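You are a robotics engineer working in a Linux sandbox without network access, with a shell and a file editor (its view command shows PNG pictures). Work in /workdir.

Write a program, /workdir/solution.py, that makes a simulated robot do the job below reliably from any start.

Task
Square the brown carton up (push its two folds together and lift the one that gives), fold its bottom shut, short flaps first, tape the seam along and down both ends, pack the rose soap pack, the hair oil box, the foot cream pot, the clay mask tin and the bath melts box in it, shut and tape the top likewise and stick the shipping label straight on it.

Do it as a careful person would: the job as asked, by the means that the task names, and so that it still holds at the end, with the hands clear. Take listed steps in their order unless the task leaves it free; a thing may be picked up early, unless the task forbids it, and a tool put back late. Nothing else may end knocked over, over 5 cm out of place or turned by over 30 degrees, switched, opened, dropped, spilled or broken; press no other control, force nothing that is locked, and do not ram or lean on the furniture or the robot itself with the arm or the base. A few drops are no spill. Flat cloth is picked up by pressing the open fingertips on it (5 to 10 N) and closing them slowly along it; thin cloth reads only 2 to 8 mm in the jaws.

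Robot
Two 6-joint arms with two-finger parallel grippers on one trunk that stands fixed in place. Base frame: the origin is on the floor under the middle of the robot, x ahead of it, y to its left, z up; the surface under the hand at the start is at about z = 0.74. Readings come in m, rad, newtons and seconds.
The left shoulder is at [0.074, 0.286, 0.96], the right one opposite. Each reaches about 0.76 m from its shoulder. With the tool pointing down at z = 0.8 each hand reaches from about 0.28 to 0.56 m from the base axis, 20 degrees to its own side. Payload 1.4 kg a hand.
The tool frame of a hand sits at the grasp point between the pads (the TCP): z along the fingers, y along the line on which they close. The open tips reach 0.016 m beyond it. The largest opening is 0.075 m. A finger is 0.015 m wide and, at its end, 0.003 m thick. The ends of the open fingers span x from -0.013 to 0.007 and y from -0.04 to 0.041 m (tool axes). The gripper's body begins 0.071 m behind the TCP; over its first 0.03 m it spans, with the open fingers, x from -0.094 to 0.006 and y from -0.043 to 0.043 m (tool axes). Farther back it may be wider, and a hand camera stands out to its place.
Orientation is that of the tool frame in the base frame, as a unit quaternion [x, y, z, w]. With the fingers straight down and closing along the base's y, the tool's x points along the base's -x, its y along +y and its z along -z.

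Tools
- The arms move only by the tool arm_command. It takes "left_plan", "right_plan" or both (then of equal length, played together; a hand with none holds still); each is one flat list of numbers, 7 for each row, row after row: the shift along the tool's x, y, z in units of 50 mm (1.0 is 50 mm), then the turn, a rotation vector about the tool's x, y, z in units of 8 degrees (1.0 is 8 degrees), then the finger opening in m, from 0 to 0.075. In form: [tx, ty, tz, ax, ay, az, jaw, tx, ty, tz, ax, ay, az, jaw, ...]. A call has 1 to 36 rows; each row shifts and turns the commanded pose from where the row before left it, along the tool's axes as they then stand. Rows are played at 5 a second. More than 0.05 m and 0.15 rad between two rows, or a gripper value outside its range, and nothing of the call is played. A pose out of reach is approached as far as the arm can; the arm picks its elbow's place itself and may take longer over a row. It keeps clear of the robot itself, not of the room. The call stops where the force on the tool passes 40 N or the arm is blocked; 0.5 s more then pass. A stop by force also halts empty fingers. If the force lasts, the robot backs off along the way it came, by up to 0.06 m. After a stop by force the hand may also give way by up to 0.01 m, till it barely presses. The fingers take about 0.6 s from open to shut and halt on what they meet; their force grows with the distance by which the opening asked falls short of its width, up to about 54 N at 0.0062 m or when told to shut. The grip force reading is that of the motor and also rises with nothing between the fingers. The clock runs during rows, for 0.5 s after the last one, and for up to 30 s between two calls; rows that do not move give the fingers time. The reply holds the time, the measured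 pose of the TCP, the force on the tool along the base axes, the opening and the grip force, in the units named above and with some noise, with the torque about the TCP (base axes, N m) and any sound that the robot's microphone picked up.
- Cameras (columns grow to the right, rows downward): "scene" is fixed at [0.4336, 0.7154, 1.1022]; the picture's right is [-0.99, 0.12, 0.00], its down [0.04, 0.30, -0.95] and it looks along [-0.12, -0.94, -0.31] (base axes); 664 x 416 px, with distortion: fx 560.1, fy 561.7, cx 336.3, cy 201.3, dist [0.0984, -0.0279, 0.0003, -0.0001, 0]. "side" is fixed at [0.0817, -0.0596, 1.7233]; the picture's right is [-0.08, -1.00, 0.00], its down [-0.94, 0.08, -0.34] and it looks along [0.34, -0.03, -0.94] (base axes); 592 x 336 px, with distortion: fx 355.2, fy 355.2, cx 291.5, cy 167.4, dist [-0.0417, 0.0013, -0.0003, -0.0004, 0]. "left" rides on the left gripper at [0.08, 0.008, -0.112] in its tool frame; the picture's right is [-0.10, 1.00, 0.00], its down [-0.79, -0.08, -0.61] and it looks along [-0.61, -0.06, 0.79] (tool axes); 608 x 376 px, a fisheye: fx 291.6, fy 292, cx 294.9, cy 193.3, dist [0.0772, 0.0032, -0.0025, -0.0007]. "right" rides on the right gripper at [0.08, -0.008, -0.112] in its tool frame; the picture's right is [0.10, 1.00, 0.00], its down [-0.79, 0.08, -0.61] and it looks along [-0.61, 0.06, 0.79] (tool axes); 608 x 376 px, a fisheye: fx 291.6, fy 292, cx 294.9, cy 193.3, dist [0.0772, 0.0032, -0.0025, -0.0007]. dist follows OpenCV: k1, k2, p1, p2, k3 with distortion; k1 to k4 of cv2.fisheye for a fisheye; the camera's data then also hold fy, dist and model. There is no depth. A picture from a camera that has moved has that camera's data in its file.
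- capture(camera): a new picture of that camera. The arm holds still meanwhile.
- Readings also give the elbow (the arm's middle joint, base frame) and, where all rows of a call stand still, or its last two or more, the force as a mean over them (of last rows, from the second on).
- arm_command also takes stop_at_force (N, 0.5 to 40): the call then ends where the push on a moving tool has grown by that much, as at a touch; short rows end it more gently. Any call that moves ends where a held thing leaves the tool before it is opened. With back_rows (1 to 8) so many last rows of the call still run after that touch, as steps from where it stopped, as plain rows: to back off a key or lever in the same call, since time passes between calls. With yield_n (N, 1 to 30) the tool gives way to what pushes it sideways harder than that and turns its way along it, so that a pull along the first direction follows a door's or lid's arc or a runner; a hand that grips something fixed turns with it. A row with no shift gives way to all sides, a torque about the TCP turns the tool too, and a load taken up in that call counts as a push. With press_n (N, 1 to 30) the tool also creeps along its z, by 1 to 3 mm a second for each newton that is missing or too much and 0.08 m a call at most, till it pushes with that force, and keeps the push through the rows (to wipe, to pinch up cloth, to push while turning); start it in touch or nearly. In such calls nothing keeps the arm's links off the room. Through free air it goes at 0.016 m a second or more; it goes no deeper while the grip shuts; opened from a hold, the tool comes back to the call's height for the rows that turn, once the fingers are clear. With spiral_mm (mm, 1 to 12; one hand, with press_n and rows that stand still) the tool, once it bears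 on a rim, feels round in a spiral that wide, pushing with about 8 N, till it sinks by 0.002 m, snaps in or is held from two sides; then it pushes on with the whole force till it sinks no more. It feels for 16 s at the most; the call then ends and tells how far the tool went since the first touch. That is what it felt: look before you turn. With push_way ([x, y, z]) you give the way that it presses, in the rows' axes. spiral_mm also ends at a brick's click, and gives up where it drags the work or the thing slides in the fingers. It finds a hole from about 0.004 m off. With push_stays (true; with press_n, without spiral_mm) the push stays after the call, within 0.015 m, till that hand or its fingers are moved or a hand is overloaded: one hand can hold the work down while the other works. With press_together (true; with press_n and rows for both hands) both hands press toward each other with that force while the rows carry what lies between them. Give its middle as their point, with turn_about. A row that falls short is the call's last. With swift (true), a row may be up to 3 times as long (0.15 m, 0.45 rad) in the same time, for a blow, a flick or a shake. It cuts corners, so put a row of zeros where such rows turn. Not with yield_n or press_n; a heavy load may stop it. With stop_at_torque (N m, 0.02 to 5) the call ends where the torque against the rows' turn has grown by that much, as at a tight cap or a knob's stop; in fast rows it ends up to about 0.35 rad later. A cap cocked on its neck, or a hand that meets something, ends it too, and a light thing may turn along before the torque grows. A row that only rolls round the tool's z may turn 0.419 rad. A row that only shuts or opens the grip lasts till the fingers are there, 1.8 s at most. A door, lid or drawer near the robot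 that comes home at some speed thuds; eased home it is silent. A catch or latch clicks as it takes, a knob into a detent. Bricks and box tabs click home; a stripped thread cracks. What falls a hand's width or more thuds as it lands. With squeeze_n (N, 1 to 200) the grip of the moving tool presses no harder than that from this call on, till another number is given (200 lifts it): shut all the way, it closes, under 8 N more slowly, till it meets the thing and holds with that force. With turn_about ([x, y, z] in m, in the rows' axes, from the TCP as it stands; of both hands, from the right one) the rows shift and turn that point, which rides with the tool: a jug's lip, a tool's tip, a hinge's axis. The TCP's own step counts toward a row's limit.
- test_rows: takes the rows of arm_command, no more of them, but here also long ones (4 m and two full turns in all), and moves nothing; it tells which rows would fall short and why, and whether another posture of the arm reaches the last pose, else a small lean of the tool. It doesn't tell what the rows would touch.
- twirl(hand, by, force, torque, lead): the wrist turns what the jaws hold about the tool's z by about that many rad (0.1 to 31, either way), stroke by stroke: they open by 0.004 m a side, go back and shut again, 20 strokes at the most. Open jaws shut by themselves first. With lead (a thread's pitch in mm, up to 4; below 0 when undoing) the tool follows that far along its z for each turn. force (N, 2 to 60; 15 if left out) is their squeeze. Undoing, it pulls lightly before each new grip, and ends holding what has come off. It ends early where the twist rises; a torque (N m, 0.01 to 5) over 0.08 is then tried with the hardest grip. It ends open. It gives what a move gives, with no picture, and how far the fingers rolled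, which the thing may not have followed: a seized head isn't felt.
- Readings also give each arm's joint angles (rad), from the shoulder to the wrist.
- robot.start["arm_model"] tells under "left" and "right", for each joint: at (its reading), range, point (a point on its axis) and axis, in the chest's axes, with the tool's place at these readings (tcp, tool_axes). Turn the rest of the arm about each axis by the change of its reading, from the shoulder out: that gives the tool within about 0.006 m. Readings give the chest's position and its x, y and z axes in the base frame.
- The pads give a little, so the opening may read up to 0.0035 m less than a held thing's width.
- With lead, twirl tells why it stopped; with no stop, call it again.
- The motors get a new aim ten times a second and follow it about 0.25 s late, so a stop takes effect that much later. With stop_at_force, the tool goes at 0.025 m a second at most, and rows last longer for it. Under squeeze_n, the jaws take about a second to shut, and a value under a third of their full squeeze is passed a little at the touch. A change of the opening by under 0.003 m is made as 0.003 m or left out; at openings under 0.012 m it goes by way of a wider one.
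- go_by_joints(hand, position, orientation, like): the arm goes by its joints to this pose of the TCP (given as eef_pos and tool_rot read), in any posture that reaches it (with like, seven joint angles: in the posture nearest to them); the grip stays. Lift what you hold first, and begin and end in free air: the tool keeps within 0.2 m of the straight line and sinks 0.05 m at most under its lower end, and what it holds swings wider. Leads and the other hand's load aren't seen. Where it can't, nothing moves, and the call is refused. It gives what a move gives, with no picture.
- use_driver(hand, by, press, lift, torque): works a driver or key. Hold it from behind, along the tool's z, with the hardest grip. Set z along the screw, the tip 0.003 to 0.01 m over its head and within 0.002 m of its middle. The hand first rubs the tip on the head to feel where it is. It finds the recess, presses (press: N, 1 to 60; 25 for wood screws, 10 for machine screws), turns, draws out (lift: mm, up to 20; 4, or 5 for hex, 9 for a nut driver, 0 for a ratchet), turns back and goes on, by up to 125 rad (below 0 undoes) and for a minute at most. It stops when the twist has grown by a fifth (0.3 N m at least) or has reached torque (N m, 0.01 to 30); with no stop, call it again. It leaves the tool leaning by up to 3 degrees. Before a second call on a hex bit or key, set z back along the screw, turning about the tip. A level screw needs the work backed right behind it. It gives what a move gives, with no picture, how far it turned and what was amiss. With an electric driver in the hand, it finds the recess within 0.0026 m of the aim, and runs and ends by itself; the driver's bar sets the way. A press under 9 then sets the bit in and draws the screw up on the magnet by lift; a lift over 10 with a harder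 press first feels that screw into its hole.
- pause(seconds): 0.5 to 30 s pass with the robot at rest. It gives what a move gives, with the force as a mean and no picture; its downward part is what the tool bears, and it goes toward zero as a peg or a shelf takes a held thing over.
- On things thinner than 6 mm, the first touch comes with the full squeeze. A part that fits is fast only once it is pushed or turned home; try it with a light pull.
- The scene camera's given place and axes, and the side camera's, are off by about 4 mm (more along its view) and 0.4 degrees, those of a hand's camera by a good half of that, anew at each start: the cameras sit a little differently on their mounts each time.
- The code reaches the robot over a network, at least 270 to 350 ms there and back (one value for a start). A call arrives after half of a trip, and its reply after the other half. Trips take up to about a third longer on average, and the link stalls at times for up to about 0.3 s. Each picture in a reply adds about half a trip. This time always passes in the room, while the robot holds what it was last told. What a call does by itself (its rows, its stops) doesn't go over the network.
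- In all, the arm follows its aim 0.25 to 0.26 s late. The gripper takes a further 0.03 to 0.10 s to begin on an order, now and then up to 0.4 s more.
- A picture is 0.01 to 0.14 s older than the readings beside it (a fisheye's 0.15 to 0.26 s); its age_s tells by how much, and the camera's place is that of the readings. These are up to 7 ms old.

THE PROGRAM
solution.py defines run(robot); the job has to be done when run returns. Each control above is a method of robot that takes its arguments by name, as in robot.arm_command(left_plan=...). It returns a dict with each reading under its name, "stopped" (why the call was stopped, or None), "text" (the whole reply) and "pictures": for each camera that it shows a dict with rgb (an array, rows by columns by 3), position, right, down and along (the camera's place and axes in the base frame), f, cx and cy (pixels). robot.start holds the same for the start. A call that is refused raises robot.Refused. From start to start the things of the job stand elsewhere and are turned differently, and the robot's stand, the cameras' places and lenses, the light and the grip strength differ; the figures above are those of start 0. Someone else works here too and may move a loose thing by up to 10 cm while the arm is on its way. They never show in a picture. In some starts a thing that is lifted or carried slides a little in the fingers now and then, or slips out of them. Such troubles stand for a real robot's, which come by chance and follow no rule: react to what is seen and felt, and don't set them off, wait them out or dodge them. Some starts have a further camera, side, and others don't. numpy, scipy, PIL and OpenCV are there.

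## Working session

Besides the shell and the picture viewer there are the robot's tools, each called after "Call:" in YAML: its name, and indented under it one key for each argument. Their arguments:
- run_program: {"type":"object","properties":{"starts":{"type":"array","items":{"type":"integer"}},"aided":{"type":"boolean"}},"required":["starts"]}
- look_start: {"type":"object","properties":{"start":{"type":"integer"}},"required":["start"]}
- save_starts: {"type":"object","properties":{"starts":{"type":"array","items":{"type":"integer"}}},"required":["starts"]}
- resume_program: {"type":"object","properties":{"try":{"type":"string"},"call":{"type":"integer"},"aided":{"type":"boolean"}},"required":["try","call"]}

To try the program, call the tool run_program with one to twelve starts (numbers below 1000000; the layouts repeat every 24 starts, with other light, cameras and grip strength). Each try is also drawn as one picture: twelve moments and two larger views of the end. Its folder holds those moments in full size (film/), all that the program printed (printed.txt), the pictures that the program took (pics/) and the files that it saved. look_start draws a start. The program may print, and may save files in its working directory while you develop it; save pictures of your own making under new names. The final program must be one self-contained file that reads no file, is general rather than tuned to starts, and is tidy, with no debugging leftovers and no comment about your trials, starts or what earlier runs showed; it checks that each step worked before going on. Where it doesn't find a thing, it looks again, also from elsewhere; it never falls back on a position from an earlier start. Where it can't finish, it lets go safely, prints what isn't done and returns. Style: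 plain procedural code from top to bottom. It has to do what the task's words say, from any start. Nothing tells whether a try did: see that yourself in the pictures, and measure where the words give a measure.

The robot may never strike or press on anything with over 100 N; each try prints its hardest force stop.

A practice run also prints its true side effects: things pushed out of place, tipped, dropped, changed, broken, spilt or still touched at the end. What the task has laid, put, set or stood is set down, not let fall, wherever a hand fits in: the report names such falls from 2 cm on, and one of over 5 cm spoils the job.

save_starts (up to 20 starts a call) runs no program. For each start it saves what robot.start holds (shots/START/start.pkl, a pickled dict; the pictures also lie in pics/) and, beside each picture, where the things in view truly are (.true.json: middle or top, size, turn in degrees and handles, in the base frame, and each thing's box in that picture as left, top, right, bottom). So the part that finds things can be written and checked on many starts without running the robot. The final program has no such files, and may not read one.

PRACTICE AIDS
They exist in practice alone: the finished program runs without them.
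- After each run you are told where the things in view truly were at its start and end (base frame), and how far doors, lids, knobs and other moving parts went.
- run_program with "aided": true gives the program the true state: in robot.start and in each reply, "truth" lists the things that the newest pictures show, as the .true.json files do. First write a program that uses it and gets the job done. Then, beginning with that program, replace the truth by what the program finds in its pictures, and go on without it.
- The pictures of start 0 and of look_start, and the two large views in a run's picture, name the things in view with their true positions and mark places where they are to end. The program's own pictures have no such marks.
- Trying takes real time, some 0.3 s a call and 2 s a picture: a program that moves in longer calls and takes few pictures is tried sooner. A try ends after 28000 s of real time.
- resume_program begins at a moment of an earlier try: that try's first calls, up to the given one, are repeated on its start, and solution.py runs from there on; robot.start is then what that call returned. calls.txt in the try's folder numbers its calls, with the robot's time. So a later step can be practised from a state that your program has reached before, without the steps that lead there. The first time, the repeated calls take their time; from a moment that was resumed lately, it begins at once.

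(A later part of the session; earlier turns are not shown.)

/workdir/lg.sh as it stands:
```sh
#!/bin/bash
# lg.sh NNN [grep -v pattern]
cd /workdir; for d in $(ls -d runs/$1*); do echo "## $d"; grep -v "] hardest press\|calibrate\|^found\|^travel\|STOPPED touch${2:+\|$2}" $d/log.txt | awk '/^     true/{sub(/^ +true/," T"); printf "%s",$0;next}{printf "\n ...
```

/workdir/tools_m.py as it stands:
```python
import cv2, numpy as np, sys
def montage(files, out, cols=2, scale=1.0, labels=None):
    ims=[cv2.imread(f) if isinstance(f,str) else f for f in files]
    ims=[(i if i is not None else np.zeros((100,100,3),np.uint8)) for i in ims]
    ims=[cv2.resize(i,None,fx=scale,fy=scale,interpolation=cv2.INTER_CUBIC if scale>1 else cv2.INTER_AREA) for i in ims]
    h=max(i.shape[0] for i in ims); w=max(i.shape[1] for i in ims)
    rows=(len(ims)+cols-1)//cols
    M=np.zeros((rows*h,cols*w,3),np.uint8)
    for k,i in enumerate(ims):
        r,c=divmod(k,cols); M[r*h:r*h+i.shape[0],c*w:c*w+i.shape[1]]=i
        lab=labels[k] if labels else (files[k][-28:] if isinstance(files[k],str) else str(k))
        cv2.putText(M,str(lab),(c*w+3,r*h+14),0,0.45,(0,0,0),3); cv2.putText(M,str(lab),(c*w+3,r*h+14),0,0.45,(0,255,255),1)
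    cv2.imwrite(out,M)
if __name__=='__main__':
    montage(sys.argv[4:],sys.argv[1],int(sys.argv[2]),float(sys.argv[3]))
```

```bash
cd /workdir && N=60 W=170 ./lg.sh 089_start6; N=14 W=170 ./lg.sh 089_start9; N=40 W=170 ./lg.sh 089_start16
```

```text
## runs/089_start6
 seen [ 0.53 -0.168 -89.92 89.903] 0.71 err 1 -1 yaw 0.1 sh 90
== 2 at call 114 t=285 square the carton up
choose left gripping [25. 35.] ease 0.029
 seen [ 0.53 -0.169 -89.679 90.417] 0.79 err 1 -2 yaw 0.3 sh 90
 [124] STOPPED stopped in row 2 (left hand): the held thing left the tool; the commanded pose is now the measured o
[126] pinch t=313 | l 437 -128 924 F 1 -2 0 w3.5 | r 244 -421 1030 F 0 0 0 w0.0 T [0.517, -0.166, 0.747] -90.0 tilt 5 sh 89 bB=-16
part 1
[128] hanging t=317 | l 504 -84 1035 F -5 3 -3 w3.2 | r 244 -421 1030 F 0 -1 1 w0.0 T [0.382, -0.222, 0.97] -53.0 tilt 103 sh 89 bB=-6
[131] down t=321 | l 483 -102 967 F 2 -2 1 w3.2 | r 244 -421 1030 F 0 0 0 w0.0 T [0.371, -0.22, 0.864] -55.0 tilt 90 sh 87 bB=-2
 seen [ 0.442 -0.176 -56.268 88.881 -3.511 -1.076 0.311 -1.13 ] 0.66 err 5 3 yaw -1.3 sh 87 bB=-2
 seen [ 0.438 -0.178 -54.646 87.5 0.762 -1.39 -5.647 -0.884] 0.74 err 0 0 yaw 0.4 sh 87 bB=-2
[147] squared t=337 | l 485 -101 967 F 0 0 0 w3.2 | r 500 -270 965 F 4 1 4 w2.6 T [0.378, -0.226, 0.864] -54.0 tilt 90 sh 89 bB=-2
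 seen [ 0.445 -0.193 -54.768 91.797 0.989 3.842 -7.707 38.817] 0.35 err 30 36 yaw -25.8 sh 64 bB=-3
 searched [ 0.445 -0.193 -54.768 91.797 0.989 3.842 -7.707 38.817] 0.35 err 30 36 yaw -25.8 sh 64 bB=-3
choose left viewing [ 0. 0. 35.] ease 0.029
choose right viewing [ 0. 0. 35.] ease 0.034
 seen [ 0.446 -0.19 -55.109 93.384 0.54 2.337 -4.799 75.23 ] 0.31 err 31 39 yaw -26.1 sh 64 bB=-3
 searched [ 0.446 -0.19 -55.109 93.384 0.54 2.337 -4.799 75.23 ] 0.31 err 31 39 yaw -26.1 sh 64 bB=-3
choose left viewing [ 0. 0. 35.] ease 0.029
choose right viewing [ 0. 0. 35.] ease 0.033
 seen [ 0.446 -0.191 -54.618 92.996 0.82 1.928 -4.491 75.391] 0.30 err 30 38 yaw -25.6 sh 64 bB=-3
 searched [ 0.428 -0.243 -28.717 80.731 0.5 8.044 -6.923 71.932] 0.36 err 13 -14 yaw 0.3 sh 64 bB=-3
[177] right 90 t=396 | l 321 -185 902 F 0 -1 2 w49.9 | r 471 -263 924 F 5 0 6 w0.0 T [0.336, -0.321, 0.864] 18.0 tilt 90 sh 40 bB=-6 rB=7
 CLOSE arms -0.008
 [179] left hand out of reach, approached as far as the arm can: row 5 (row 5: the arm would meet the other arm; short by 0.024 m and 0.0 rad)
 [180] left hand out of reach, approached as far as the arm can: row 1 (row 1: the arm would meet the other arm; short by 0.014 m and 0.017 rad)
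[180] deep t=400 | l 302 -175 955 F 0 1 -2 w0.0 | r 475 -264 924 F 0 -1 4 w0.0 T [0.337, -0.309, 0.864] 11.0 tilt 90 sh 46 bB=-5 rB=9
 [183] left hand out of reach, approached as far as the arm can: row 1 (row 1: the arm would meet the other arm; short by 0.022 m and 0.017 rad)
 seen [ 0.432 -0.244 -26.514 85.292 0.664 69.542 -2.722 45.704] 0.23 err 59 -2 yaw -38.5 sh 49 bB=-4 rB=3
 searched [ 0.413 -0.249 10.896 81.11 2.422 74.059 -7.019 45.937] 0.29 err 40 -7 yaw -1.1 sh 49 bB=-4 rB=3
choose left viewing [ 0. 0. 35.] ease 0.024
 [188] left hand out of reach, approached as far as the arm can: row 2 (row 2: the arm would meet the other arm; short by 0.03 m and 0.035 rad)
 [189] left hand out of reach, approached as far as the arm can: row 1 (row 1: the arm would meet the other arm; short by 0.019 m and 0.0 rad)
 [190] left hand out of reach, approached as far as the arm can: row 1 (row 1: the arm would meet the other arm; short by 0.011 m and 0.122 rad)
 [191] left hand out of reach, approached as far as the arm can: row 1 (row 1: the arm would meet the other arm; short by 0.023 m and 0.14 rad)
 [192] left hand out of reach, approached as far as the arm can: row 1 (row 1: the arm would meet the other arm; short by 0.019 m and 0.0 rad)
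 [193] left hand out of reach, approached as far as the arm can: row 1 (row 1: the arm would meet the other arm; short by 0.011 m and 0.122 rad)
 [194] left hand out of reach, approached as far as the arm can: row 1 (row 1: the arm would meet the other arm; short by 0.022 m and 0.14 rad)
 [195] left hand out of reach, approached as far as the arm can: row 1 (row 1: the arm would meet the other arm; short by 0.02 m and 0.0 rad)
 [196] left hand out of reach, approached as far as the arm can: row 2 (row 2: the arm would meet the other arm; short by 0.007 m and 0.017 rad)
 [197] left hand out of reach, approached as far as the arm can: row 1 (row 1: the arm would meet the other arm; short by 0.013 m and 0.017 rad)
 [198] left hand out of reach, approached as far as the arm can: row 1 (row 1: the arm would meet the other arm; short by 0.02 m and 0.0 rad)
 [199] left hand out of reach, approached as far as the arm can: row 1 (row 1: the arm would meet the other arm; short by 0.012 m and 0.017 rad)
 [200] left hand out of reach, approached as far as the arm can: row 1 (row 1: the arm would meet the other arm; short by 0.012 m and 0.017 rad)
 seen [ 0.432 -0.244 -26.514 85.292 0.664 69.542 -2.722 45.704] 0.23 err 59 -2 yaw -38.5 sh 49 bB=-4 rB=3
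 searched [ 0.413 -0.249 10.896 81.11 2.422 74.059 -7.019 45.937] 0.29 err 40 -7 yaw -1.1 sh 49 bB=-4 rB=3
choose left viewing [ 0. 0. 50.] ease 0.029
 seen [ 0.434 -0.243 -26.105 84.305 -0.556 69.553 -2.364 -5.766] 0.19 err 62 -2 yaw -38.1 sh 49 bB=-4 rB=3
 searched [ 0.427 -0.248 13.021 94.17 -0.797 66.591 -3.79 1.125] 0.27 err 55 -6 yaw 1.0 sh 49 bB=-4 rB=3
TROUBLE [203] the carton is not seen T [0.336, -0.311, 0.864] 13.0 tilt 90 sh 50 bB=-3 rB=2
 seen [ 0.437 -0.232 -29.116 81.378 86.486 83.088 -12.975 50.593] 0.18 err 154 -5 yaw -48.1 sh 73 bB=-2
 searched [ 0.305 -0.182 -37.544 87.727 83.419 83.912 -12.723 51.29 ] 0.27 err 23 45 yaw -56.5 sh 73 bB=-2
choose left viewing [ 0. 0. 35.] ease 0.024
choose right viewing [ 0. 0. 35.] ease 0.034
 seen [ 0.42 -0.243 -31.216 89.683 -18.57 90.078 74.071 -28.882] 0.22 err 138 -16 yaw -50.2 sh 73 bB=-2
 searched [ 0.42 -0.243 -31.216 89.683 -18.57 90.078 74.071 -28.882] 0.22 err 138 -16 yaw -50.2 sh 73 bB=-2
choose left viewing [ 0. 0. 50.] ease 0.029
choose right viewing [ 0. 0. 35.] ease 0.028
 seen [ 0.422 -0.244 -30.025 87.853 -23.738 90.983 74.323 -30.907] 0.22 err 141 -17 yaw -49.0 sh 73 bB=-2
 searched [ 0.301 -0.215 10.186 87.999 -16.677 100.841 77.272 -28.895] 0.23 err 20 12 yaw -8.8 sh 73 bB=-2

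## runs/089_start9
 CLOSE arms 0.004
 [159] left hand out of reach, approached as far as the arm can: row 1 (row 1: the arm would meet the other arm; short by 0.019 m and 0.0 rad)
 [160] left hand out of reach, approached as far as the arm can: row 1 (row 1: the arm would meet the other arm; short by 0.02 m and 0.017 rad)
 UNREACHABLE left [41. 57. 25. 45. 91. 5.] -0.02
 CLOSE arms 0.003
 [161] left hand out of reach, approached as far as the arm can: row 1 (row 1: the arm would meet the other arm; short by 0.019 m and 0.0 rad)
 [162] left hand out of reach, approached as far as the arm can: row 1 (row 1: the arm would meet the other arm; short by 0.019 m and 0.017 rad)
 UNREACHABLE left [41. 57. 25. 45. 91. 5.] -0.02
 CLOSE arms 0.003
 [163] left hand out of reach, approached as far as the arm can: row 1 (row 1: the arm would meet the other arm; short by 0.018 m and 0.0 rad)
choose right viewing [ 0. 0. 35.] ease 0.029
 seen foot cream pot [ 0.75 -0.19 0. ] 0.30 err 393 -241 yaw -30.0
 seen foot cream pot [ 0.957 0.096 -0. ] 0.12 err 600 45 yaw -30.0
TROUBLE [167] the foot cream pot is not seen T [0.475, -0.155, 0.742] -90.0 tilt 0 sh 2

## runs/089_start16
== 0 at call 57 t=169 find the things
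== 1 at call 57 t=169 bring the goods within reach
choose left stop_poses [15. -0.045 34. ] ease 0.016
choose right lifter_poses [ 0. 20. -0.01] ease 0.030
 seen [ 0.448 -0.112 -93.562] 0.81 err 0 2 yaw -0.6 sh 2
 13 N gap 3.2
 16 N gap 6.3
 19 N gap 23.5
 seen [ 0.443 -0.106 -92.465 18.355] 0.81 err 0 2 yaw -0.5 sh 17
== crack2 at call 84 t=220 
choose left stop_poses [15. -0.045 24. ] ease 0.014
choose right corner_poses [ 0. 15. -0.03] ease 0.013
 seen [ 0.443 -0.103 -92.469 17.4 ] 0.77 err 0 5 yaw -0.5 sh 17
 shift 0.04
[95] 85 t=238 | l 406 21 755 F 0 2 7 w0.0 | r 416 -233 896 F -2 -5 8 w0.0 T [0.449, -0.095, 0.743] -91.0 tilt 1 sh 78
[98] 95 t=243 | l 405 -1 756 F -3 15 12 w0.0 | r 410 -248 895 F 2 -4 14 w0.0 T [0.446, -0.113, 0.743] -93.0 tilt 0 sh 78
[100] left off t=247 | l 412 63 874 F 0 0 -1 w0.0 | r 411 -229 881 F 0 -2 2 w0.0 T [0.456, -0.046, 0.742] -94.0 tilt 0 sh 56
[103] deep t=254 | l 239 418 1029 F -1 -2 -1 w0.0 | r 410 -179 873 F -1 -11 10 w0.0 T [0.459, 0.004, 0.742] -95.0 tilt 0 sh 53
choose left viewing [ 0. 0. 35.] ease 0.033
 seen [ 0.44 -0.145 -94.092 63.667] 0.14 err -20 -150 yaw 1.9 sh 30
 searched [ 0.457 -0.024 -96.993 57.31 ] 0.20 err -3 -29 yaw -1.0 sh 30
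choose left viewing [ 0. 0. 35.] ease 0.033
choose right viewing [ 0. 0. 35.] ease 0.030
 seen [ 0.445 -0.149 -90.581 88.214] 0.13 err -15 -154 yaw 5.4 sh 30
 searched [ 0.418 -0.113 -26.944 89.529] 0.16 err -42 -118 yaw 69.1 sh 30
choose left viewing [ 0. 0. 35.] ease 0.033
choose right viewing [ 0. 0. 35.] ease 0.030
 seen [ 0.437 -0.139 -90.361 81.544] 0.11 err -23 -144 yaw 5.6 sh 30
 searched [ 0.438 -0.115 1.466 83.056] 0.15 err -22 -120 yaw -82.5 sh 30
TROUBLE [123] the carton is not seen T [0.46, 0.005, 0.742] -96.0 tilt 0 sh 30
 seen [ 0.447 -0.142 -95.804 103.039] 0.22 err -13 -147 yaw 0.2 sh 30
 searched [ 0.453 -0.011 -88.045 104.198] 0.28 err -7 -16 yaw 8.0 sh 30
choose left viewing [ 0. 0. 35.] ease 0.033
choose right viewing [ 0. 0. 35.] ease 0.030
 seen [ 0.437 -0.149 -93.279 106.789] 0.16 err -23 -154 yaw 2.7 sh 30
 searched [ 0.456 -0.02 -94.621 103.906] 0.21 err -4 -25 yaw 1.4 sh 30
choose left viewing [ 0. 0. 35.] ease 0.033
choose right viewing [ 0. 0. 35.] ease 0.030
 seen [ 0.452 -0.156 -88.164 99.325] 0.15 err -8 -161 yaw 7.8 sh 30
 searched [ 0.445 -0.119 -3.482 100.675] 0.16 err -15 -124 yaw -87.5 sh 30
```

```bash
cd /workdir && cat src/p4_vision.py src/p6_things.py src/p7_survey.py
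```

```text
# ------------------------------------------------------------------ pictures

def given_frame(shot):
    R = np.array([shot["right"], shot["down"], shot["along"]], float).T
    return frame(shot["position"], Rotation.from_matrix(R).as_matrix())


def camera_frame(pic, fault):
    """Where a camera truly was, given the faults of its arm or of its stand."""
    if pic["name"] in HANDS:
        tool = true_chain(pic["name"], pic["q"], fault)[0]
        return tool @ S["mount"][pic["name"]] @ nudge(fault[12:18])
    return pic["given"] @ nudge(fault)


def project(pic, points, T=None):
    T = pic["T"] if T is None else T
    seen = (points - T[:3, 3]) @ T[:3, :3]
    k = pic["dist"]
    if pic["model"] == "fisheye":
        r = np.hypot(seen[..., 0], seen[..., 1]) + 1e-12
        t = np.arctan2(r, seen[..., 2])
        scale = t * np.polyval([*k[::-1], 1], np.minimum(t * t, 2.5)) / r
        x, y = seen[..., 0] * scale, seen[..., 1] * scale
    else:
        depth = np.maximum(seen[..., 2], 1e-3)
        a, b = seen[..., 0] / depth, seen[..., 1] / depth
        r2 = np.minimum(a * a + b * b, 1.5)
        scale = np.polyval([k[4], k[1], k[0], 1], r2)
        x = a * scale + 2 * k[2] * a * b + k[3] * (r2 + 2 * a * a)
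        y = b * scale + 2 * k[3] * a * b + k[2] * (r2 + 2 * b * b)
    return np.stack([pic["f"] * x + pic["cx"], pic["fy"] * y + pic["cy"]], -1)


def sight_lines(pic, pixels):
    """Directions through pixels, in the camera's axes."""
    K = np.array([[pic["f"], 0, pic["cx"]], [0, pic["fy"], pic["cy"]], [0, 0, 1]])
    lens = cv2.fisheye if pic["model"] == "fisheye" else cv2
    plain = lens.undistortPoints(np.reshape(pixels, (-1, 1, 2)).astype(float), K, pic["dist"])
    return unit(np.c_[plain[:, 0], np.ones(len(plain))])


def develop(pic):
    """Place the camera by the present calibration, and blot out the robot."""
    name = pic["name"]
    pic["T"] = camera_frame(pic, S["fault"][name])
    pic["eye"] = pic["T"][:3, 3]
    pic["free"] = np.ones(pic["rgb"].shape[:2], np.uint8)
    for hand, (q, opening) in pic["arms"].items():
        balls = arm_balls(hand, q, opening, with_load=False)
        balls = balls if pic["held"][hand] is None else np.vstack(
            [balls, put(true_chain(hand, q)[0], pic["held"][hand])])
        balls[:, 3] += 0.002 if hand == name else 0.007
        rays = balls[:, :3] - pic["eye"]
        balls = balls[unit(rays) @ pic["T"][:3, 2] > 0.2]
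        rays = balls[:, :3] - pic["eye"]
        across = unit(np.cross(rays, pic["T"][:3, 1]))
        rim = sum(wave(np.arange(0, 360, 30))[:, None] * side[:, None]
                  for wave, side in ((cos, across), (sin, unit(np.cross(rays, across)))))
        outlines = project(pic, balls[:, None, :3] + 1.05 * balls[:, None, 3:] * rim)
        for outline in outlines[np.linalg.norm(rays, axis=1) > 1.5 * balls[:, 3]]:
            cv2.fillConvexPoly(pic["free"], outline.clip(-9999, 9999).astype(np.int32), 0)
    logs = np.log(cv2.GaussianBlur(pic["rgb"].astype(np.float32), (0, 0), 0.7) + 8)
    pic["tone"] = logs @ np.float32([[1 / 3, 1, 0], [1 / 3, -1, 1], [1 / 3, 0, -1]])
    return pic


def snap(name):
    """A new picture. Its tone holds brightness, redness and yellowness as logarithms."""
    shot = S["robot"].capture(camera=name)["pictures"][name]
    pic = {key: shot[key] for key in ("rgb", "f", "cx", "cy")}
    pic.update(name=name, given=given_frame(shot), fy=shot.get("fy", shot["f"]),
               model=shot.get("model"), dist=np.array(shot.get("dist", np.zeros(5)), float),
               arms={hand: (joints(hand), width(hand)) for hand in HANDS},
               held=dict(S["held"]))
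    if name in HANDS:
        pic["q"] = solve_arm(name, pic["given"] @ inverse(S["mount"][name]))[0]
    #D keep_pic(pic)
    return develop(pic)


def fixed_cameras():
    return [name for name in S["fault"] if name not in HANDS]


# ------------------------------------------------------ the things of the job

# Colours are lists of (tone over that of the table, spread).
CARD = [((-0.4, 0.125, 0.155), (0.7, 0.055, 0.11))]
WOOD = [((-0.1, 0, 0.02), (0.45, 0.05, 0.08))]
TEAL = [((-0.6, -0.62, -0.14), (0.6, 0.2, 0.1))]
TAPE = [((-0.5, 0.25, 0.4), (0.6, 0.1, 0.16))]
PAPER = [((0.28, -0.07, -0.16), (0.5, 0.06, 0.09))]
SLATE = [((-1.2, -0.11, -0.2), (0.4, 0.07, 0.1))]
# Size, whether round, and colours.
GOODS = {
    "rose soap pack": ((0.078, 0.05, 0.028), False, [((0.1, 0.07, -0.17), (0.6, 0.06, 0.07)),
                                                     ((-0.7, 0.45, -0.25), (0.6, 0.2, 0.12))]),
    "hair oil box": ((0.092, 0.034, 0.034), False, [((-0.15, 0.07, 0.45), (0.7, 0.09, 0.16)),
                                                    ((-1.25, 0.23, 0.21), (0.35, 0.06, 0.09))]),
    "foot cream pot": ((0.05, 0.05, 0.038), True, [((0.3, -0.07, -0.18), (0.4, 0.06, 0.09))]),
    "clay mask tin": ((0.054, 0.054, 0.028), True, [((-0.5, -0.39, 0.08), (0.6, 0.12, 0.13))]),
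    "bath melts box": ((0.056, 0.046, 0.036), False, [((-0.4, -0.22, -0.39), (0.8, 0.07, 0.11))])}
GUN_HEIGHT = TABLE + 0.03


def lying_frame(x, y, yaw, shear):
    """The middle of a carton whose near wall lies on the table at (x, y)."""
    middle = HALF_WIDTH * np.array([cos(shear), 0, sin(shear)]) + BOARD * Z
    return flat(x, y, yaw, TABLE) @ frame(middle, turn(X, 90))


def flat_carton(x, y, yaw):
    """Two layers of board, each of a short and a long panel with their flaps."""
    blocks = []
    for start, end, low, slope in ((-0.105, 0.105, 0, 0), (0.105, 0.255, 0, 2),
                                   (-0.105, 0.045, 0.004, 2), (0.045, 0.255, 0.009, 0)):
        panel = flat(x, y, yaw, TABLE) @ frame([start, 0, low], turn(Y, -slope))
        reach = HALF_HEIGHT + FLAP - 0.002 * slope
        blocks.append(block((0, end - start), (-reach, reach), (0, BOARD), panel))
    return blocks


def good_blocks(name, x, y, yaw, z=TABLE):
    (length, across, height), is_round, _ = GOODS[name]
    return [block((-length / 2, length / 2), (-across / 2, across / 2), (0, height),
                  flat(x, y, yaw, z), is_round)]


def feeder_blocks(x, y, yaw):
    """The label at (x, y), with its length along the heading, and the feeder under it."""
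    T = flat(x, y, yaw, TABLE)
    return [block((-0.057, 0.057), (-0.038, 0.038), (0.0748, 0.0754), T),
            block((-0.022, 0.085), (-0.06, 0.06), (0, 0.074), T)]


def gun_blocks(x, y, yaw):
    """Roll, handle and roller of the tape gun that lies with its roller at (x, y)."""
    T = flat(x, y, yaw, GUN_HEIGHT)
    return [block((-0.157, -0.049), (0.006, 0.114), (-0.024, 0.024), T, True),
            block((-0.29, -0.163), (0.0205, 0.0425), (-0.016, 0.018), T),
            block((-0.012, 0.012), (-0.012, 0.012), (-0.024, 0.024), T, True)]


def card_blocks(x, y, yaw):
    """The instruction card that leans at the back of the table, and the room behind it."""
    T = flat(x, y, yaw, TABLE)
    return [block((0, 0.003), (-0.21, 0.21), (0, 0.3), T @ frame(R=turn(Y, 27))),
            block((0.03, 0.3), (-0.21, 0.21), (0, 0.04), T)]


def ring(x, y, z, along, across, n=10):
    angles = np.arange(n) * 360 / n
    return np.c_[x + along * cos(angles), y + across * sin(angles), np.full(n, z)]


def look_of(name):
    """A thing's shape, its coloured parts, and the headings (from, to, step) it may have."""
    if name == "carton":
        return flat_carton, [(filling(flat_carton(0, 0, 0)[2:]), CARD, 1)], (-130, -45, 12)
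    if name == "card":
        before = np.vstack([grid([-0.02], np.linspace(-0.2, 0.2, 7), [TABLE]),
                            grid([0, 0.03], [-0.24, 0.24], [TABLE])])
        return (lambda x, y, yaw: card_blocks(x, y, yaw)[:1],
                [(filling(card_blocks(0, 0, 0)[:1], 5), PAPER, 0.7), (before, WOOD, 0.3)],
                (-30, 31, 10))
    if name == "gun":
        top = GUN_HEIGHT + 0.024
        return gun_blocks, [(filling(gun_blocks(0, 0, 0)[1:2], 3), TEAL, 0.4),
                            (ring(-0.103, 0.06, top, 0.022, 0.022, 6), TEAL, 0.3),
                            (ring(-0.103, 0.06, top, 0.046, 0.046), TAPE, 0.3)], (-50, 70, 10)
    if name == "label":
        label, feeder = feeder_blocks(0, 0, 0)
        return (lambda x, y, yaw: feeder_blocks(x, y, yaw)[:1],
                [(filling([label]), PAPER, 0.5), (filling([feeder], 3), SLATE + PAPER, 0.3),
                 (ring(0.03, 0, TABLE + 0.02, 0.05, 0.05), SLATE, 0.2)], (-60, 70, 15))
    (length, across, height), is_round, colours = GOODS[name]
    around = ring(0, 0, TABLE, 0.6 * length + 0.025, 0.6 * across + 0.025)
    return (lambda x, y, yaw: good_blocks(name, x, y, yaw),
            [(filling(good_blocks(name, 0, 0, 0), 3), colours, 0.65), (around, WOOD, 0.35)],
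            (0, 1, 0) if is_round else (0, 180, 30))


def locate(name, pics, xs, ys, count=3):
    """The best place of a thing within ranges of x and y, and how well it fits there."""
    shape, parts, (first, last, step) = look_of(name)
    cover = [b for other, some in S["things"].items() if other != name for b in some]
    pitch = 0.02 if name in GOODS else 0.03
    places = grid(np.arange(*xs, pitch), np.arange(*ys, pitch), np.arange(first, last, step or 1))
    middle = np.mean([T[:3, 3] for T, _, _ in shape(0, 0, 0)], 0)
    taken = block_gap(put(flat(*places.T), np.array([[*middle, 0.015]])), cover) < 0
    places, best = places[~taken | taken.all()], (-1.0, None)
    starts = search(pics, parts, places, (pitch, pitch, step), count)
    if last == 180:
        (x, y, yaw), colour = starts[0]
        starts += [((x + along * cos(yaw), y + along * sin(yaw), yaw + more), colour)
                   for along, more in ((0, -22), (0, 22), (0, 90), (0.012, 0), (-0.012, 0))]
    for place, colour in starts:
        place, share, _ = fit(pics, shape, place, (0.015, 0.015, step or 0.01), cover,
                              (12, 8, 5, 3, 2.5))
        best = max(best, (min(colour, 0.4) * 2.5 * share, place), key=lambda each: each[0])
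    return best[1], best[0]


def table_edge(pics):
    """How far ahead the table begins."""
    xs = np.arange(0.1, 0.5, 0.004)
    lines = grid(xs, np.arange(-0.5, 0.15, 0.02), [TABLE]).reshape(len(xs), -1, 3)
    wood = colour_scores(pics, [likeness(pic, WOOD) for pic in pics], lines)
    return xs[np.argmax(wood[4:] - wood[:-4] + 0.5 * wood[4:] - xs[:-4] - wood[:-4]) + 2]


def table_side(pics):
    """How far to the right the table reaches beyond the tape gun."""
    x, y, _ = S["places"]["gun"]
    ys = y - np.arange(0, 0.24, 0.004)
    lines = grid(ys, x + np.arange(-0.2, 0.3, 0.02), [TABLE])[:, [1, 0, 2]].reshape(len(ys), -1, 3)
    wood = colour_scores(pics, [likeness(pic, WOOD) for pic in pics], lines)
    return ys[np.argmax(wood[:-4] - wood[4:]) + 2]


def remember(name, place):
    whole = {"label": feeder_blocks, "card": card_blocks}.get(name, look_of(name)[0])
    S["places"][name], S["things"][name] = place, whole(*place)


# ------------------------------------------------------- survey and calibration

# Postures (degrees) that look at the table and show up the faults of each joint.
SURVEY = {
    "left": [[8, 30, 129, 73, 19, 45], [0, 26, 158, -77, 16, 68], [15, 44, 123, -71, 28, -98],
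             [13, 57, 48, 72, 32, -81], [36, 37, 74, 50, 52, 56], [62, 46, 65, 75, 120, 67],
             [74, 47, 71, 79, 132, -79], [68, 49, 65, 60, 140, -106],
             [52, -27, 164, -36, 130, -38], [42, -27, 149, -21, 77, 111]],
    "right": [[-8, -28, 138, 64, 95, 54], [-22, -8, 168, -26, 32, 57], [-20, 11, 166, -54, 29, -104],
              [-22, -19, 125, 14, 49, -93], [-17, 54, 44, 79, 86, -75], [-3, 58, 47, 79, 46, 58],
              [54, 40, 97, 68, 151, 39], [71, 37, 102, -5, 168, 108], [68, 31, 114, 77, 145, -96],
              [20, 0, 110, 50, 95, 0]]}


def survey_pictures():
    S["things"] = {"unseen": [block((0.15, 0.9), (-0.8, 0.8), (TABLE, 0.83))],
                   "card": card_blocks(0.53, -0.4, 0) + card_blocks(0.53, 0, 0)}
    for hand in HANDS:
        park(hand)
    pics = [snap(name) for name in fixed_cameras()]
    for hand in HANDS:
        for q in np.radians(SURVEY[hand]):
            travel(hand, true_chain(hand, q)[0], exact=False)
            pics.append(snap(hand))
        park(hand)
    return pics


# An arm's faults: joint offsets, footing, camera mount, sag and play of the joints.
USUAL_FAULT = np.r_[0, 0.25, 0, 0, 0, 0, 0.001, 0, 0, 0, -0.85, 0, 0.001, 0, 0.001, 0, 0, 0,
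                    0.037, 0.043, 0.37, 0.7, 0.1, 0.04, 0, 0.11, 0.08, 0.05]
FAULT_SPREAD = np.r_[0.5, 0.4, 0.4, 3, 2, 2, [0.0012] * 3, 0.1, 0.4, 0.01, 0.0015, 0.0015,
                     0.0025, [0.2] * 3, 0.01, 0.03, 0.07, 0.2, 0.4, [0.06] * 5]
STAND_SPREAD = np.r_[[0.005] * 3, [0.4] * 3]


def matched_features(pics):
    """Pairs of sight lines (picture, picture, line, line) to the same spot of the room."""
    sift = cv2.SIFT_create(contrastThreshold=0.02)
    features = {}
    for k, pic in enumerate(pics):
        if pic["name"] in HANDS:
            grey = cv2.resize(cv2.cvtColor(pic["rgb"], cv2.COLOR_RGB2GRAY), None,
                              fx=1.5, fy=1.5, interpolation=cv2.INTER_CUBIC)
            free = cv2.resize(cv2.erode(pic["free"], np.ones((7, 7))), grey.shape[::-1])
            spots, looks = sift.detectAndCompute(grey, free)
            if len(spots) > 5:
                pixels = (np.array([spot.pt for spot in spots]) + 0.25) / 1.5 - 0.5
                features[k] = sight_lines(pic, pixels), np.sqrt(looks / looks.sum(1)[:, None])
    pairs = []
    for i, j in itertools.combinations(features, 2):
        unlike = 1 - features[i][1] @ features[j][1].T
        best, ranked = unlike.argmin(1), np.sort(unlike, 1)
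        good = (ranked[:, 0] < 0.55 * ranked[:, 1]) & (unlike.argmin(0)[best] == range(len(best)))
        a, b = features[i][0][good], features[j][0][best[good]]
        A, B = pics[i]["T"], pics[j]["T"]
        skew = np.cross(a @ A[:3, :3].T, b @ B[:3, :3].T) @ unit(B[:3, 3] - A[:3, 3])
        pairs += [(i, j, *a[k], *b[k]) for k in np.flatnonzero(np.abs(skew) < 0.15)[:40]]
    return np.array(pairs)


def pair_misses(frames, pairs):
    """By how many pixels the two sight lines of each pair pass each other."""
    A, B = frames[pairs[:, 0].astype(int)], frames[pairs[:, 1].astype(int)]
    a = np.einsum("nij,nj->ni", A[:, :3, :3], pairs[:, 2:5])
    b = np.einsum("nij,nj->ni", B[:, :3, :3], pairs[:, 5:8])
    base = unit(B[:, :3, 3] - A[:, :3, 3])
    norm = np.sqrt(2.001 - (a * base).sum(1) ** 2 - (b * base).sum(1) ** 2)
    return 290 * (np.cross(a, b) * base).sum(1) / norm


def calibrate(pics, pairs, things, reaches):
    """Fit the faults of arms and cameras, and the places of things {name: shape}."""
    cameras = [*HANDS, *fixed_cameras()]
    spreads = [FAULT_SPREAD if name in HANDS else STAND_SPREAD for name in cameras]
    spreads += [[0.02, 0.02, 5]] * len(things)
    cuts = np.cumsum([len(each) for each in spreads])[:-1]
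    spread = np.concatenate(spreads)
    v = np.concatenate([S["fault"][name] for name in cameras]
                       + [S["places"][name] for name in things])
    prior = np.r_[USUAL_FAULT, USUAL_FAULT, 0 * v[56:cuts[len(cameras) - 1] if things else None],
                  v[len(v) - 3 * len(things):]]
    groups = {name: [k for k, pic in enumerate(pics) if pic["name"] == name] for name in cameras}

    def unpack(w):
        values = dict(zip([*cameras, *things], np.split(w, cuts)))
        frames = np.zeros((len(pics), 4, 4))
        for name, group in groups.items():
            every = {key: np.array([pics[k].get(key) for k in group]) for key in ("q", "given")}
            frames[group] = camera_frame(dict(every, name=name), values[name])
        return values, frames, [b for name in things for b in things[name](*values[name])]

    def misses(w):
        _, frames, blocks = unpack(w)
        edges = edge_misses(pics, frames, blocks, found) if found else []
        return np.r_[pair_misses(frames, pairs), edges]

    for reach in reaches:
        found = sightings(pics, unpack(v)[2], (), reach) if things else []
        weights = np.concatenate([np.ones(len(pairs))] + [0.5 * each[-1] for each in found])
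        v, left, _ = robust_step(misses, v, prior, spread, weights, 0.3 * reach)
        values, frames, _ = unpack(v)
        for pic, T in zip(pics, frames):
            pic["T"], pic["eye"] = T, T[:3, 3]
        #D log("calibrate", reach, len(pairs), len(left) - len(pairs), np.median(np.abs(left[:len(pairs)])).round(2), np.median(np.abs(left[len(pairs):])).round(2) if found else "")
    S["fault"].update({name: values[name] for name in cameras})
    S["places"].update({name: values[name] for name in things})
    for pic in pics:
        develop(pic)
    return np.mean(np.abs(left) < 1.5)


def find(name, pics, xs, ys, needed):
    """Find a thing within ranges, if need be with pictures of its likeliest place and of others."""
    for attempt in range(4):
        place, quality = locate(name, pics, xs, ys)
        #D log("found", name, place, "%.2f" % quality, compare_thing(name, place))
        if quality > needed * (1 - 0.15 * attempt):
            return remember(name, place)
        spot = (np.mean(xs), ys[attempt - 1] * 0.5 + np.mean(ys) * 0.5) if attempt % 3 else place[:2]
        pics += other_views(np.r_[spot, TABLE], 0.24)
    raise Failed("the %s is not seen" % name)


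def survey():
    """Calibrate arms and cameras on the room, and find all things of the job."""
    pics = survey_pictures()
    S["things"] = {}
    pairs = matched_features(pics)
    calibrate(pics, pairs, {}, (50, 25, 12, 6, 4))
    balance(pics)
    find("carton", pics, (0.22, 0.65), (-0.42, 0.1), 0.15)
    calibrate(pics, pairs, {"carton": flat_carton}, (16, 10, 6, 4, 3))
    S["lower"] = (0, 0, 0, 0)
    expect(flat_carton, *S["places"]["carton"])
    S["edge"] = edge = table_edge(pics)
    with contextlib.suppress(Failed):
        find("card", pics, (edge + 0.25, edge + 0.6), (-0.5, 0.15), 0.15)
    for hand, spot in (("left", (edge + 0.14, 0.1)), ("left", (edge + 0.26, -0.02)), ("right", (edge + 0.33, -0.2))):
        pics += other_views(np.r_[spot, TABLE], 0.22, [hand])
    find("gun", pics, (edge + 0.2, edge + 0.55), (-0.8, -0.2), 0.4)
    S["room"] = [block((-0.5, 1.2), (-1.2, table_side(pics) - 0.015), (0, 1.05))]
    for name in ("label", *GOODS):
        find(name, pics, (edge, edge + 0.5), (-0.35, 0.45), 0.4)
```

```bash
cd /workdir && for s in 9 21; do echo "## $s"; grep -v "out of reach\|CLOSE\|UNREACH\|^travel\|^choose\|calibrate" runs/089_start$s/log.txt | head -24 | cut -c1-170; done; cat sh2.py | head -30
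```

```text
## 9
found carton [  0.473  -0.156 -89.9  ] 0.73 
found card [ 0.726 -0.219 -0.094] 0.63 
found gun [ 0.655 -0.549 11.424] 0.72 
found label [0.59  0.117 0.016] 0.87 err 0 2 yaw 0.0
found rose soap pack [  0.382   0.201 109.17 ] 0.70 err -1 3 yaw -0.8
found hair oil box [  0.634   0.008 153.199] 0.79 err 0 2 yaw 0.2
found foot cream pot [ 0.749 -0.048 -0.   ] 0.27 err 392 -99 yaw -30.0
found foot cream pot [ 0.746 -0.047 -0.   ] 0.22 err 389 -98 yaw -30.0
found foot cream pot [ 0.75  -0.216  0.   ] 0.24 err 393 -267 yaw -30.0
found foot cream pot [ 0.75  -0.216  0.   ] 0.24 err 393 -267 yaw -30.0
found clay mask tin [ 0.464  0.036 -0.   ] 0.64 err -1 1 yaw 15.0
found bath melts box [  0.539   0.005 181.185] 0.83 err 0 1 yaw 0.2
== 0 at call 75 t=244 find the things
gather foot cream pot -0.012 shift_good ('right', array([ 0.352,  0.05 , 30.   ]))
   seen foot cream pot [ 0.722 -0.228  0.   ] 0.06 err 365 -279 yaw -30.0
   seen foot cream pot [ 0.68  -0.272 -0.   ] 0.18 err 323 -323 yaw -30.0
   seen foot cream pot [ 0.714 -0.202 -0.   ] 0.06 err 357 -253 yaw -30.0
   seen foot cream pot [ 0.712 -0.269 -0.   ] 0.18 err 355 -320 yaw -30.0
   seen foot cream pot [ 0.739 -0.223 -0.   ] 0.07 err 382 -274 yaw -30.0
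   seen foot cream pot [ 0.749 -0.19  -0.   ] 0.28 err 392 -241 yaw -30.0
   seen foot cream pot [ 0.75  -0.217 -0.   ] 0.17 err 393 -268 yaw -30.0
   seen foot cream pot [0.949 0.097 0.   ] 0.12 err 592 46 yaw -30.0
TROUBLE [98] the foot cream pot is not seen
     true None None tilt None sh 2
## 21
found carton [  0.424  -0.055 -89.812] 0.64 
found card [ 0.676 -0.119  0.198] 0.61 
found gun [ 0.605 -0.449 10.76 ] 0.69 err 146 -23 yaw 0.8
found label [0.539 0.216 0.003] 0.83 err -1 1 yaw 0.0
found rose soap pack [ 0.282  0.247 88.017] 0.54 err 0 3 yaw -1.0
found hair oil box [  0.37    0.326 178.61 ] 0.44 err -1 3 yaw -3.4
found foot cream pot [ 0.7   -0.307  0.   ] 0.37 err 321 -531 yaw -26.0
found foot cream pot [ 0.7   -0.306  0.   ] 0.33 err 321 -530 yaw -26.0
found foot cream pot [ 0.701 -0.307  0.   ] 0.39 err 322 -531 yaw -26.0
found clay mask tin [0.375 0.124 0.   ] 0.65 err 0 1 yaw -2.0
found bath melts box [ 0.612  0.041 18.099] 0.75 err 1 1 yaw 0.1
== 0 at call 69 t=221 find the things
gather foot cream pot -0.003 shift_good ('right', array([0.383, 0.225, 0.   ]))
   seen foot cream pot [ 0.697 -0.294 -0.   ] 0.23 err 318 -518 yaw -26.0
   seen foot cream pot [ 0.688 -0.148 -0.   ] 0.24 err 309 -372 yaw -26.0
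   seen foot cream pot [ 0.7   -0.291 -0.   ] 0.27 err 321 -515 yaw -26.0
   seen foot cream pot [ 0.676 -0.225 -0.   ] 0.17 err 297 -449 yaw -26.0
   seen foot cream pot [ 0.698 -0.294 -0.   ] 0.24 err 319 -518 yaw -26.0
   seen foot cream pot [ 0.687 -0.292 -0.   ] 0.19 err 308 -516 yaw -26.0
   seen foot cream pot [ 0.699 -0.292 -0.   ] 0.29 err 320 -516 yaw -26.0
   seen foot cream pot [ 0.969 -0.509  0.   ] 0.12 err 590 -733 yaw -26.0
TROUBLE [89] the foot cream pot is not seen
     true [0.425, -0.055, 0.742] -90.0 tilt 0 sh 2
gather foot cream pot -0.003 shift_good ('right', array([0.383, 0.225, 0.   ]))
import sys,pickle,subprocess,numpy as np,os,glob
from tools_m import montage
a=sys.argv[1:]; d=sorted(glob.glob('runs/%s*'%a[0]))[-1] if a[0]!='-' else sorted(glob.glob('runs/*'))[-1]
P=pickle.load(open(d+'/pics.pkl','rb'))[0]; cols=int(a[1]); sc=float(a[2])
if len(a)>3:
    k=a[3].split(','); rng=[[int(v) for v in x.split('-')] for x in k if x[0].isdigit()]; nm=[x for x in k if not x[0].isdigit()]
    P=[p for p in P if (not nm or p['name'] in nm) and (not rng or any(r[0]<=p['n']<=r[-1] for r in rng))]
print(len(P))
montage([np.clip(255*(p['rgb'][:,:,::-1]/255.)**0.85,0,255).astype(np.uint8) for p in P],'tmp/a.png',cols,sc,[p['tag'] for p in P])
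```

```bash
cd /workdir && cat src/p5_fit.py; cat off.py | head -60
```

```text
# ------------------------------------------------- fitting shapes to pictures

def prism(corners):
    """Face normals, edges and the two faces at each edge of a unit prism."""
    n = len(corners)
    ring = np.c_[corners, np.zeros(n)]
    middles = (ring + np.roll(ring, -1, 0)) / 2
    normals = np.vstack([middles / (middles ** 2).sum(1)[:, None], Z, -Z])
    edges, faces = [], []
    for k in range(n):
        a, b = ring[k], ring[(k + 1) % n]
        edges += [(a + Z, b + Z), (a - Z, b - Z), (a - Z, a + Z)]
        faces += [(k, n), (k, n + 1), (k, (k - 1) % n)]
    return normals, np.array(edges), np.array(faces)


PRISMS = {False: prism(np.array([[1, 1], [-1, 1], [-1, -1], [1, -1]])),
          True: prism(1.005 * np.c_[cos(np.arange(20) * 18), sin(np.arange(20) * 18)])}


def crosses(eye, ends, shape):
    """Which of the lines from the eye to the ends pass through a block."""
    T, half, is_round = shape
    normals = PRISMS[is_round][0] / np.maximum(half - 0.0005, 0.0002) @ T[:3, :3].T
    rate = (ends - eye) @ normals.T + 1e-12
    t = (1 - normals @ (eye - T[:3, 3])) / rate
    enter, leave = np.where(rate < 0, t, 0).max(1), np.where(rate > 0, t, 1).min(1)
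    return enter < leave


def in_view(pic, points):
    """Pixels of points, and whether they are in the picture and not behind the robot."""
    pixels = project(pic, points)
    column, row = np.moveaxis(np.round(pixels).astype(int), -1, 0)
    rows, columns = pic["free"].shape
    inside = (column > 2) & (column < columns - 3) & (row > 2) & (row < rows - 3)
    inside &= unit(points - pic["eye"]) @ pic["T"][:3, 2] > (0.4 if pic["name"] in HANDS else 0.7)
    column, row = column * inside, row * inside
    return (row, column), inside & (pic["free"][row, column] > 0)


def edge_marks(pic, blocks, cover):
    """Marks along the edges that should show: their block, place on it and direction."""
    marks = []
    for k, (T, half, is_round) in enumerate(blocks):
        normals, edges, faces = PRISMS[is_round]
        eye = apply(inverse(T), pic["eye"])
        facing = (normals @ (eye / half) > 1)[faces].sum(1)
        sharp = (half.min() > 0.005) & ~(is_round & (faces[:, 1] < len(normals) - 2))
        spacing = max(0.007, 9 * np.linalg.norm(eye) / pic["f"])
        for a, b in edges[(facing == 1) | (facing == 2) & sharp] * half:
            length = np.linalg.norm(b - a)
            n = int(length / spacing + 0.5) or int(is_round and length > 0.003)
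            marks += [[k, *(a + (b - a) * (i + 0.5) / n), *(b - a) / length] for i in range(n)]
    marks = np.array(marks).reshape(-1, 7)
    points = mark_points(blocks, marks)
    rays = unit(points - pic["eye"])
    keep = in_view(pic, points)[1]
    for k, shape in enumerate(blocks):
        keep &= (marks[:, 0] == k) | ~crosses(pic["eye"], points + 0.02 * rays, shape)
    for shape in cover:
        keep &= ~crosses(pic["eye"], points - 0.002 * rays, shape)
    return marks[keep]


def mark_points(blocks, marks, along=0.0):
    T = np.array([shape[0] for shape in blocks])[marks[:, 0].astype(int)]
    return np.einsum("nij,nj->ni", T[:, :3, :3], marks[:, 1:4] + along * marks[:, 4:]) + T[:, :3, 3]


def find_edges(pic, blocks, marks, reach):
    """For each mark the best edge within reach pixels: its pixel, normal and weight."""
    at = project(pic, mark_points(blocks, marks))
    along = unit(project(pic, mark_points(blocks, marks, 0.001)) - at)
    normal = along[:, ::-1] * [1, -1]
    offsets = np.arange(-reach - 1.5, reach + 1.6, 0.5)
    spots = (at[:, None, None] + offsets[:, None, None] * normal[:, None, None]
             + np.arange(-2, 3)[:, None] * along[:, None, None])
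    maps = np.float32(spots.reshape(len(at), -1, 2))
    tone = cv2.remap(pic["tone"], maps, None, cv2.INTER_LINEAR).reshape(len(at), -1, 5, 3).mean(2)
    free = cv2.remap(pic["free"], maps, None, cv2.INTER_NEAREST).reshape(len(at), -1, 5).min(2)
    change = np.linalg.norm((tone[:, 4:] - tone[:, :-4]) * [0.5, 2.2, 1.3], axis=2)
    change *= free[:, 4:] * free[:, :-4]
    before, here, after = change[:, :-2], change[:, 1:-1], change[:, 2:]
    offsets = offsets[3:-3]
    score = (np.minimum(here, 0.3) ** 0.7 * (here >= before) * (here > after)
             * np.exp(-0.85 * (offsets / reach) ** 2))
    best = np.arange(len(at)), score.argmax(1)
    fine = 0.25 * (after - before)[best] / np.maximum((2 * here - after - before)[best], 1e-6)
    weight = np.clip((here[best] - 0.03) / 0.08, 0, 1) * (score[best] > 0)
    return at + normal * (offsets[best[1]] + np.clip(fine, -1, 1))[:, None], normal, weight


def robust_step(misses, v, prior, spread, weights, scale):
    """One Gauss-Newton step that pays little heed to misses well over scale."""
    now = misses(v)
    slopes = np.array([(misses(v + d) - now) * 1000 for d in np.diag(spread) / 1000]).T
    step = np.zeros(len(v))
    for _ in range(6):
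        w = weights / (1 + ((now + slopes @ step) / scale) ** 2) / (2.5 * scale) ** 2
        normal = slopes.T @ (slopes * w[:, None]) + np.eye(len(v))
        step = -np.linalg.solve(normal, slopes.T @ (now * w) + (v - prior) / spread)
    return v + step * spread, now + slopes @ step, spread * np.diag(np.linalg.inv(normal)) ** 0.5


def sightings(pics, blocks, cover, reach):
    """The edges near a shape's own. In close views, millimetres stand in for pixels."""
    found = []
    for k, pic in enumerate(pics):
        marks = edge_marks(pic, blocks, cover)
        if len(marks):
            away = np.median(np.linalg.norm(mark_points(blocks, marks) - pic["eye"], axis=1))
            zoom = np.clip(pic["f"] / away / 1000, 1, 2.5)
            pixels, normals, weights = find_edges(pic, blocks, marks, reach * zoom)
            found.append((k, marks, pixels, normals / zoom, weights))
    return found


def edge_misses(pics, frames, blocks, found):
    return np.concatenate([
        ((project(pics[k], mark_points(blocks, marks), frames[k]) - pixels) * normals).sum(1)
        for k, marks, pixels, normals, _ in found])


def fit(pics, shape, guess, spread, cover=(), reaches=(8, 5, 3, 2.5)):
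    """Fit shape(*values) to the edges. Gives the values, the share of edges met and the doubt."""
    v, spread = np.array(guess, float), np.array(spread, float)
    frames = [pic["T"] for pic in pics]
    for reach in reaches:
        found = sightings(pics, shape(*v), cover, reach)
        if not found:
            return v, 0.0, spread
        weights = np.concatenate([each[-1] for each in found])
        v, left, doubt = robust_step(lambda w: edge_misses(pics, frames, shape(*w), found),
                                     v, np.array(guess), spread, weights, 0.3 * reach)
    return v, (weights * (np.abs(left) < 1.4)).sum() / (len(weights) + 10), doubt


def balance(pics):
    """Take each camera's white from the bare table, which is less red than the carton on it."""
    spots = grid(np.arange(0.3, 0.64, 0.01), np.arange(-0.6, 0.15, 0.01), [TABLE])
    for name in {pic["name"] for pic in pics}:
        tones = np.vstack([pic["tone"][row[seen], column[seen]] for pic in pics
                           for (row, column), seen in [in_view(pic, spots)] if pic["name"] == name])
        reds = np.arange(-0.3, 0.5, 0.005)[:, None]
        wood, carton = (np.abs(tones[:, 1] - reds - more) < 0.025 for more in (0, 0.115))
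        tones = tones[wood[np.argmax(wood.sum(1) * carton.sum(1))]]
        S["white"][name] = np.median(tones[tones[:, 0] > np.percentile(tones[:, 0], 40)], 0)


def likeness(pic, colours):
    """How much each pixel is like one of some colours (mean tone, spread)."""
    tone = pic["tone"] - np.float32(S["white"][pic["name"]])
    return np.max([np.exp(-0.5 * (((tone - np.float32(mean)) / np.float32(spread)) ** 2).sum(2))
                   for mean, spread in colours], 0)


def filling(blocks, n=4):
    """Points that fill some blocks."""
    points = []
    for T, half, is_round in blocks:
        cube = grid(*[np.linspace(-0.85, 0.85, n) if size > 0.006 else [0] for size in half])
        if is_round:
            cube = cube[np.hypot(cube[:, 0], cube[:, 1]) < 0.95]
        points.append(apply(T, cube * half))
    return np.vstack(points)


def colour_scores(pics, maps, points):
    """For each set of points (sets, points, 3), how well it lies on its colour."""
    total, count = 0.0, 0.15 * points.shape[1]
    for pic, like in zip(pics, maps):
        pixels, seen = in_view(pic, points)
        total, count = total + (like[pixels] * seen).sum(1), count + seen.sum(1)
    return total / count


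def search(pics, parts, places, steps, count=1):
    """The level places (x, y, yaw) at which parts (points, colours, weight) show best."""
    maps = [[likeness(pic, colours) for pic in pics] for _, colours, _ in parts]

    def scores_of(some):
        frames = flat(*some.T)
        return np.prod([(colour_scores(pics, like, apply(frames, points)) + 0.01) ** weight
                        for (points, _, weight), like in zip(parts, maps)], 0)

    places = np.array(places, float)
    scores, found = scores_of(places), []
    while len(found) < count and scores.max() > -1:
        best = places[scores.argmax()]
        scores[np.linalg.norm((places - best) * [1, 1, 0.001], axis=1) < 0.07] = -1
        for part in (0.5, 0.25, 0.125):
            near = best + part * grid(*[(-d, 0, d) if d else (0,) for d in steps])
            values = scores_of(near)
            best = near[values.argmax()]
        found.append((best, values.max()))
    return found


import sys,glob; sys.path[:0]=['/workdir','/workdir/tmp']
import lib; from lib import *; from fake import Fake; import model; from tools_m import montage
D['stdout']=1
def loadrun(k):
    d=sorted(glob.glob('runs/%s*'%k))[-1]; P,s=pickle.load(open(d+'/pics.pkl','rb')); n=int(d.split('start')[1]); S.clear(); S.update(s); S['shape']=globals().get(S.get('shape')); S['robot']=Fake(n%24); S['fault']=dict.fromkeys(HANDS,USUAL_FAULT) if k.startswith('045') else S['fault']; return [develop(p) for p in P],n
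def overlay(pic,blocks,cover=(),s=1,im=None):
    if im is None: im=cv2.resize(pic['rgb'][:,:,::-1],None,fx=s,fy=s,interpolation=cv2.INTER_CUBIC); e=cv2.resize(cv2.morphologyEx(pic['free'],cv2.MORPH_GRADIENT,np.ones((2,2))),im.shape[1::-1]); im[e>0]=(255,255,0)
    m=edge_marks(pic,blocks,cover)
    for p in (project(pic,mark_points(blocks,m))+0.5)*s-0.5: cv2.circle(im,tuple(np.round(p*8).astype(int).tolist()),10,(0,0,255),-1,cv2.LINE_AA,3)
    return im
def prep(n):
    P,s=pickle.load(open('tmp/prep%d.pkl'%n,'rb')); S.clear(); S.update(s); S['robot']=Fake(n%24); return P
def crops(pics,c,B,k,w=140,h=110,s=2,cover=()):
    sc=[in_view(p,c+grid([-.04,0,.04],[-.04,.04],[0]))[1].mean()**3/np.linalg.norm(p['eye']-c) for p in pics]; out=[]
    for i in np.argsort(sc)[::-1][:k]:
        p=pics[i]; x,y=project(p,c[None])[0].astype(int); x0=np.clip(x-w,0,p['rgb'].shape[1]-2*w); y0=np.clip(y-h,0,p['rgb'].shape[0]-2*h); out.append(overlay(p,B,cover,s=s)[s*y0:s*(y0+2*h),s*x0:s*(x0+2*w)])
    return out
def ortho(pics,z=TABLE,x=(0.1,0.95),y=(-0.8,0.6),r=0.0025):
    xs=np.arange(x[1],x[0],-r); ys=np.arange(y[1],y[0],-r); P=np.stack([*np.meshgrid(xs,ys,indexing='ij'),np.full((len(xs),len(ys)),z)],-1); st=[]
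    for p in pics:
        (a,b),s=in_view(p,P); im=p['rgb'][a,b].astype(np.float32); im[~s]=np.nan; st.append(im)
    import warnings; warnings.simplefilter('ignore'); im=np.nan_to_num(np.nanmedian(st,0))[:,:,::-1].astype(np.uint8).copy()
    for v in np.arange(0.1,1,0.1): cv2.line(im,(0,int((x[1]-v)/r)),(12,int((x[1]-v)/r)),(0,0,255))
    return im
```

```bash
cd /workdir && python3 sh2.py 089_start9 4 0.5 scene,side,left,0-50
```

```text
13
```

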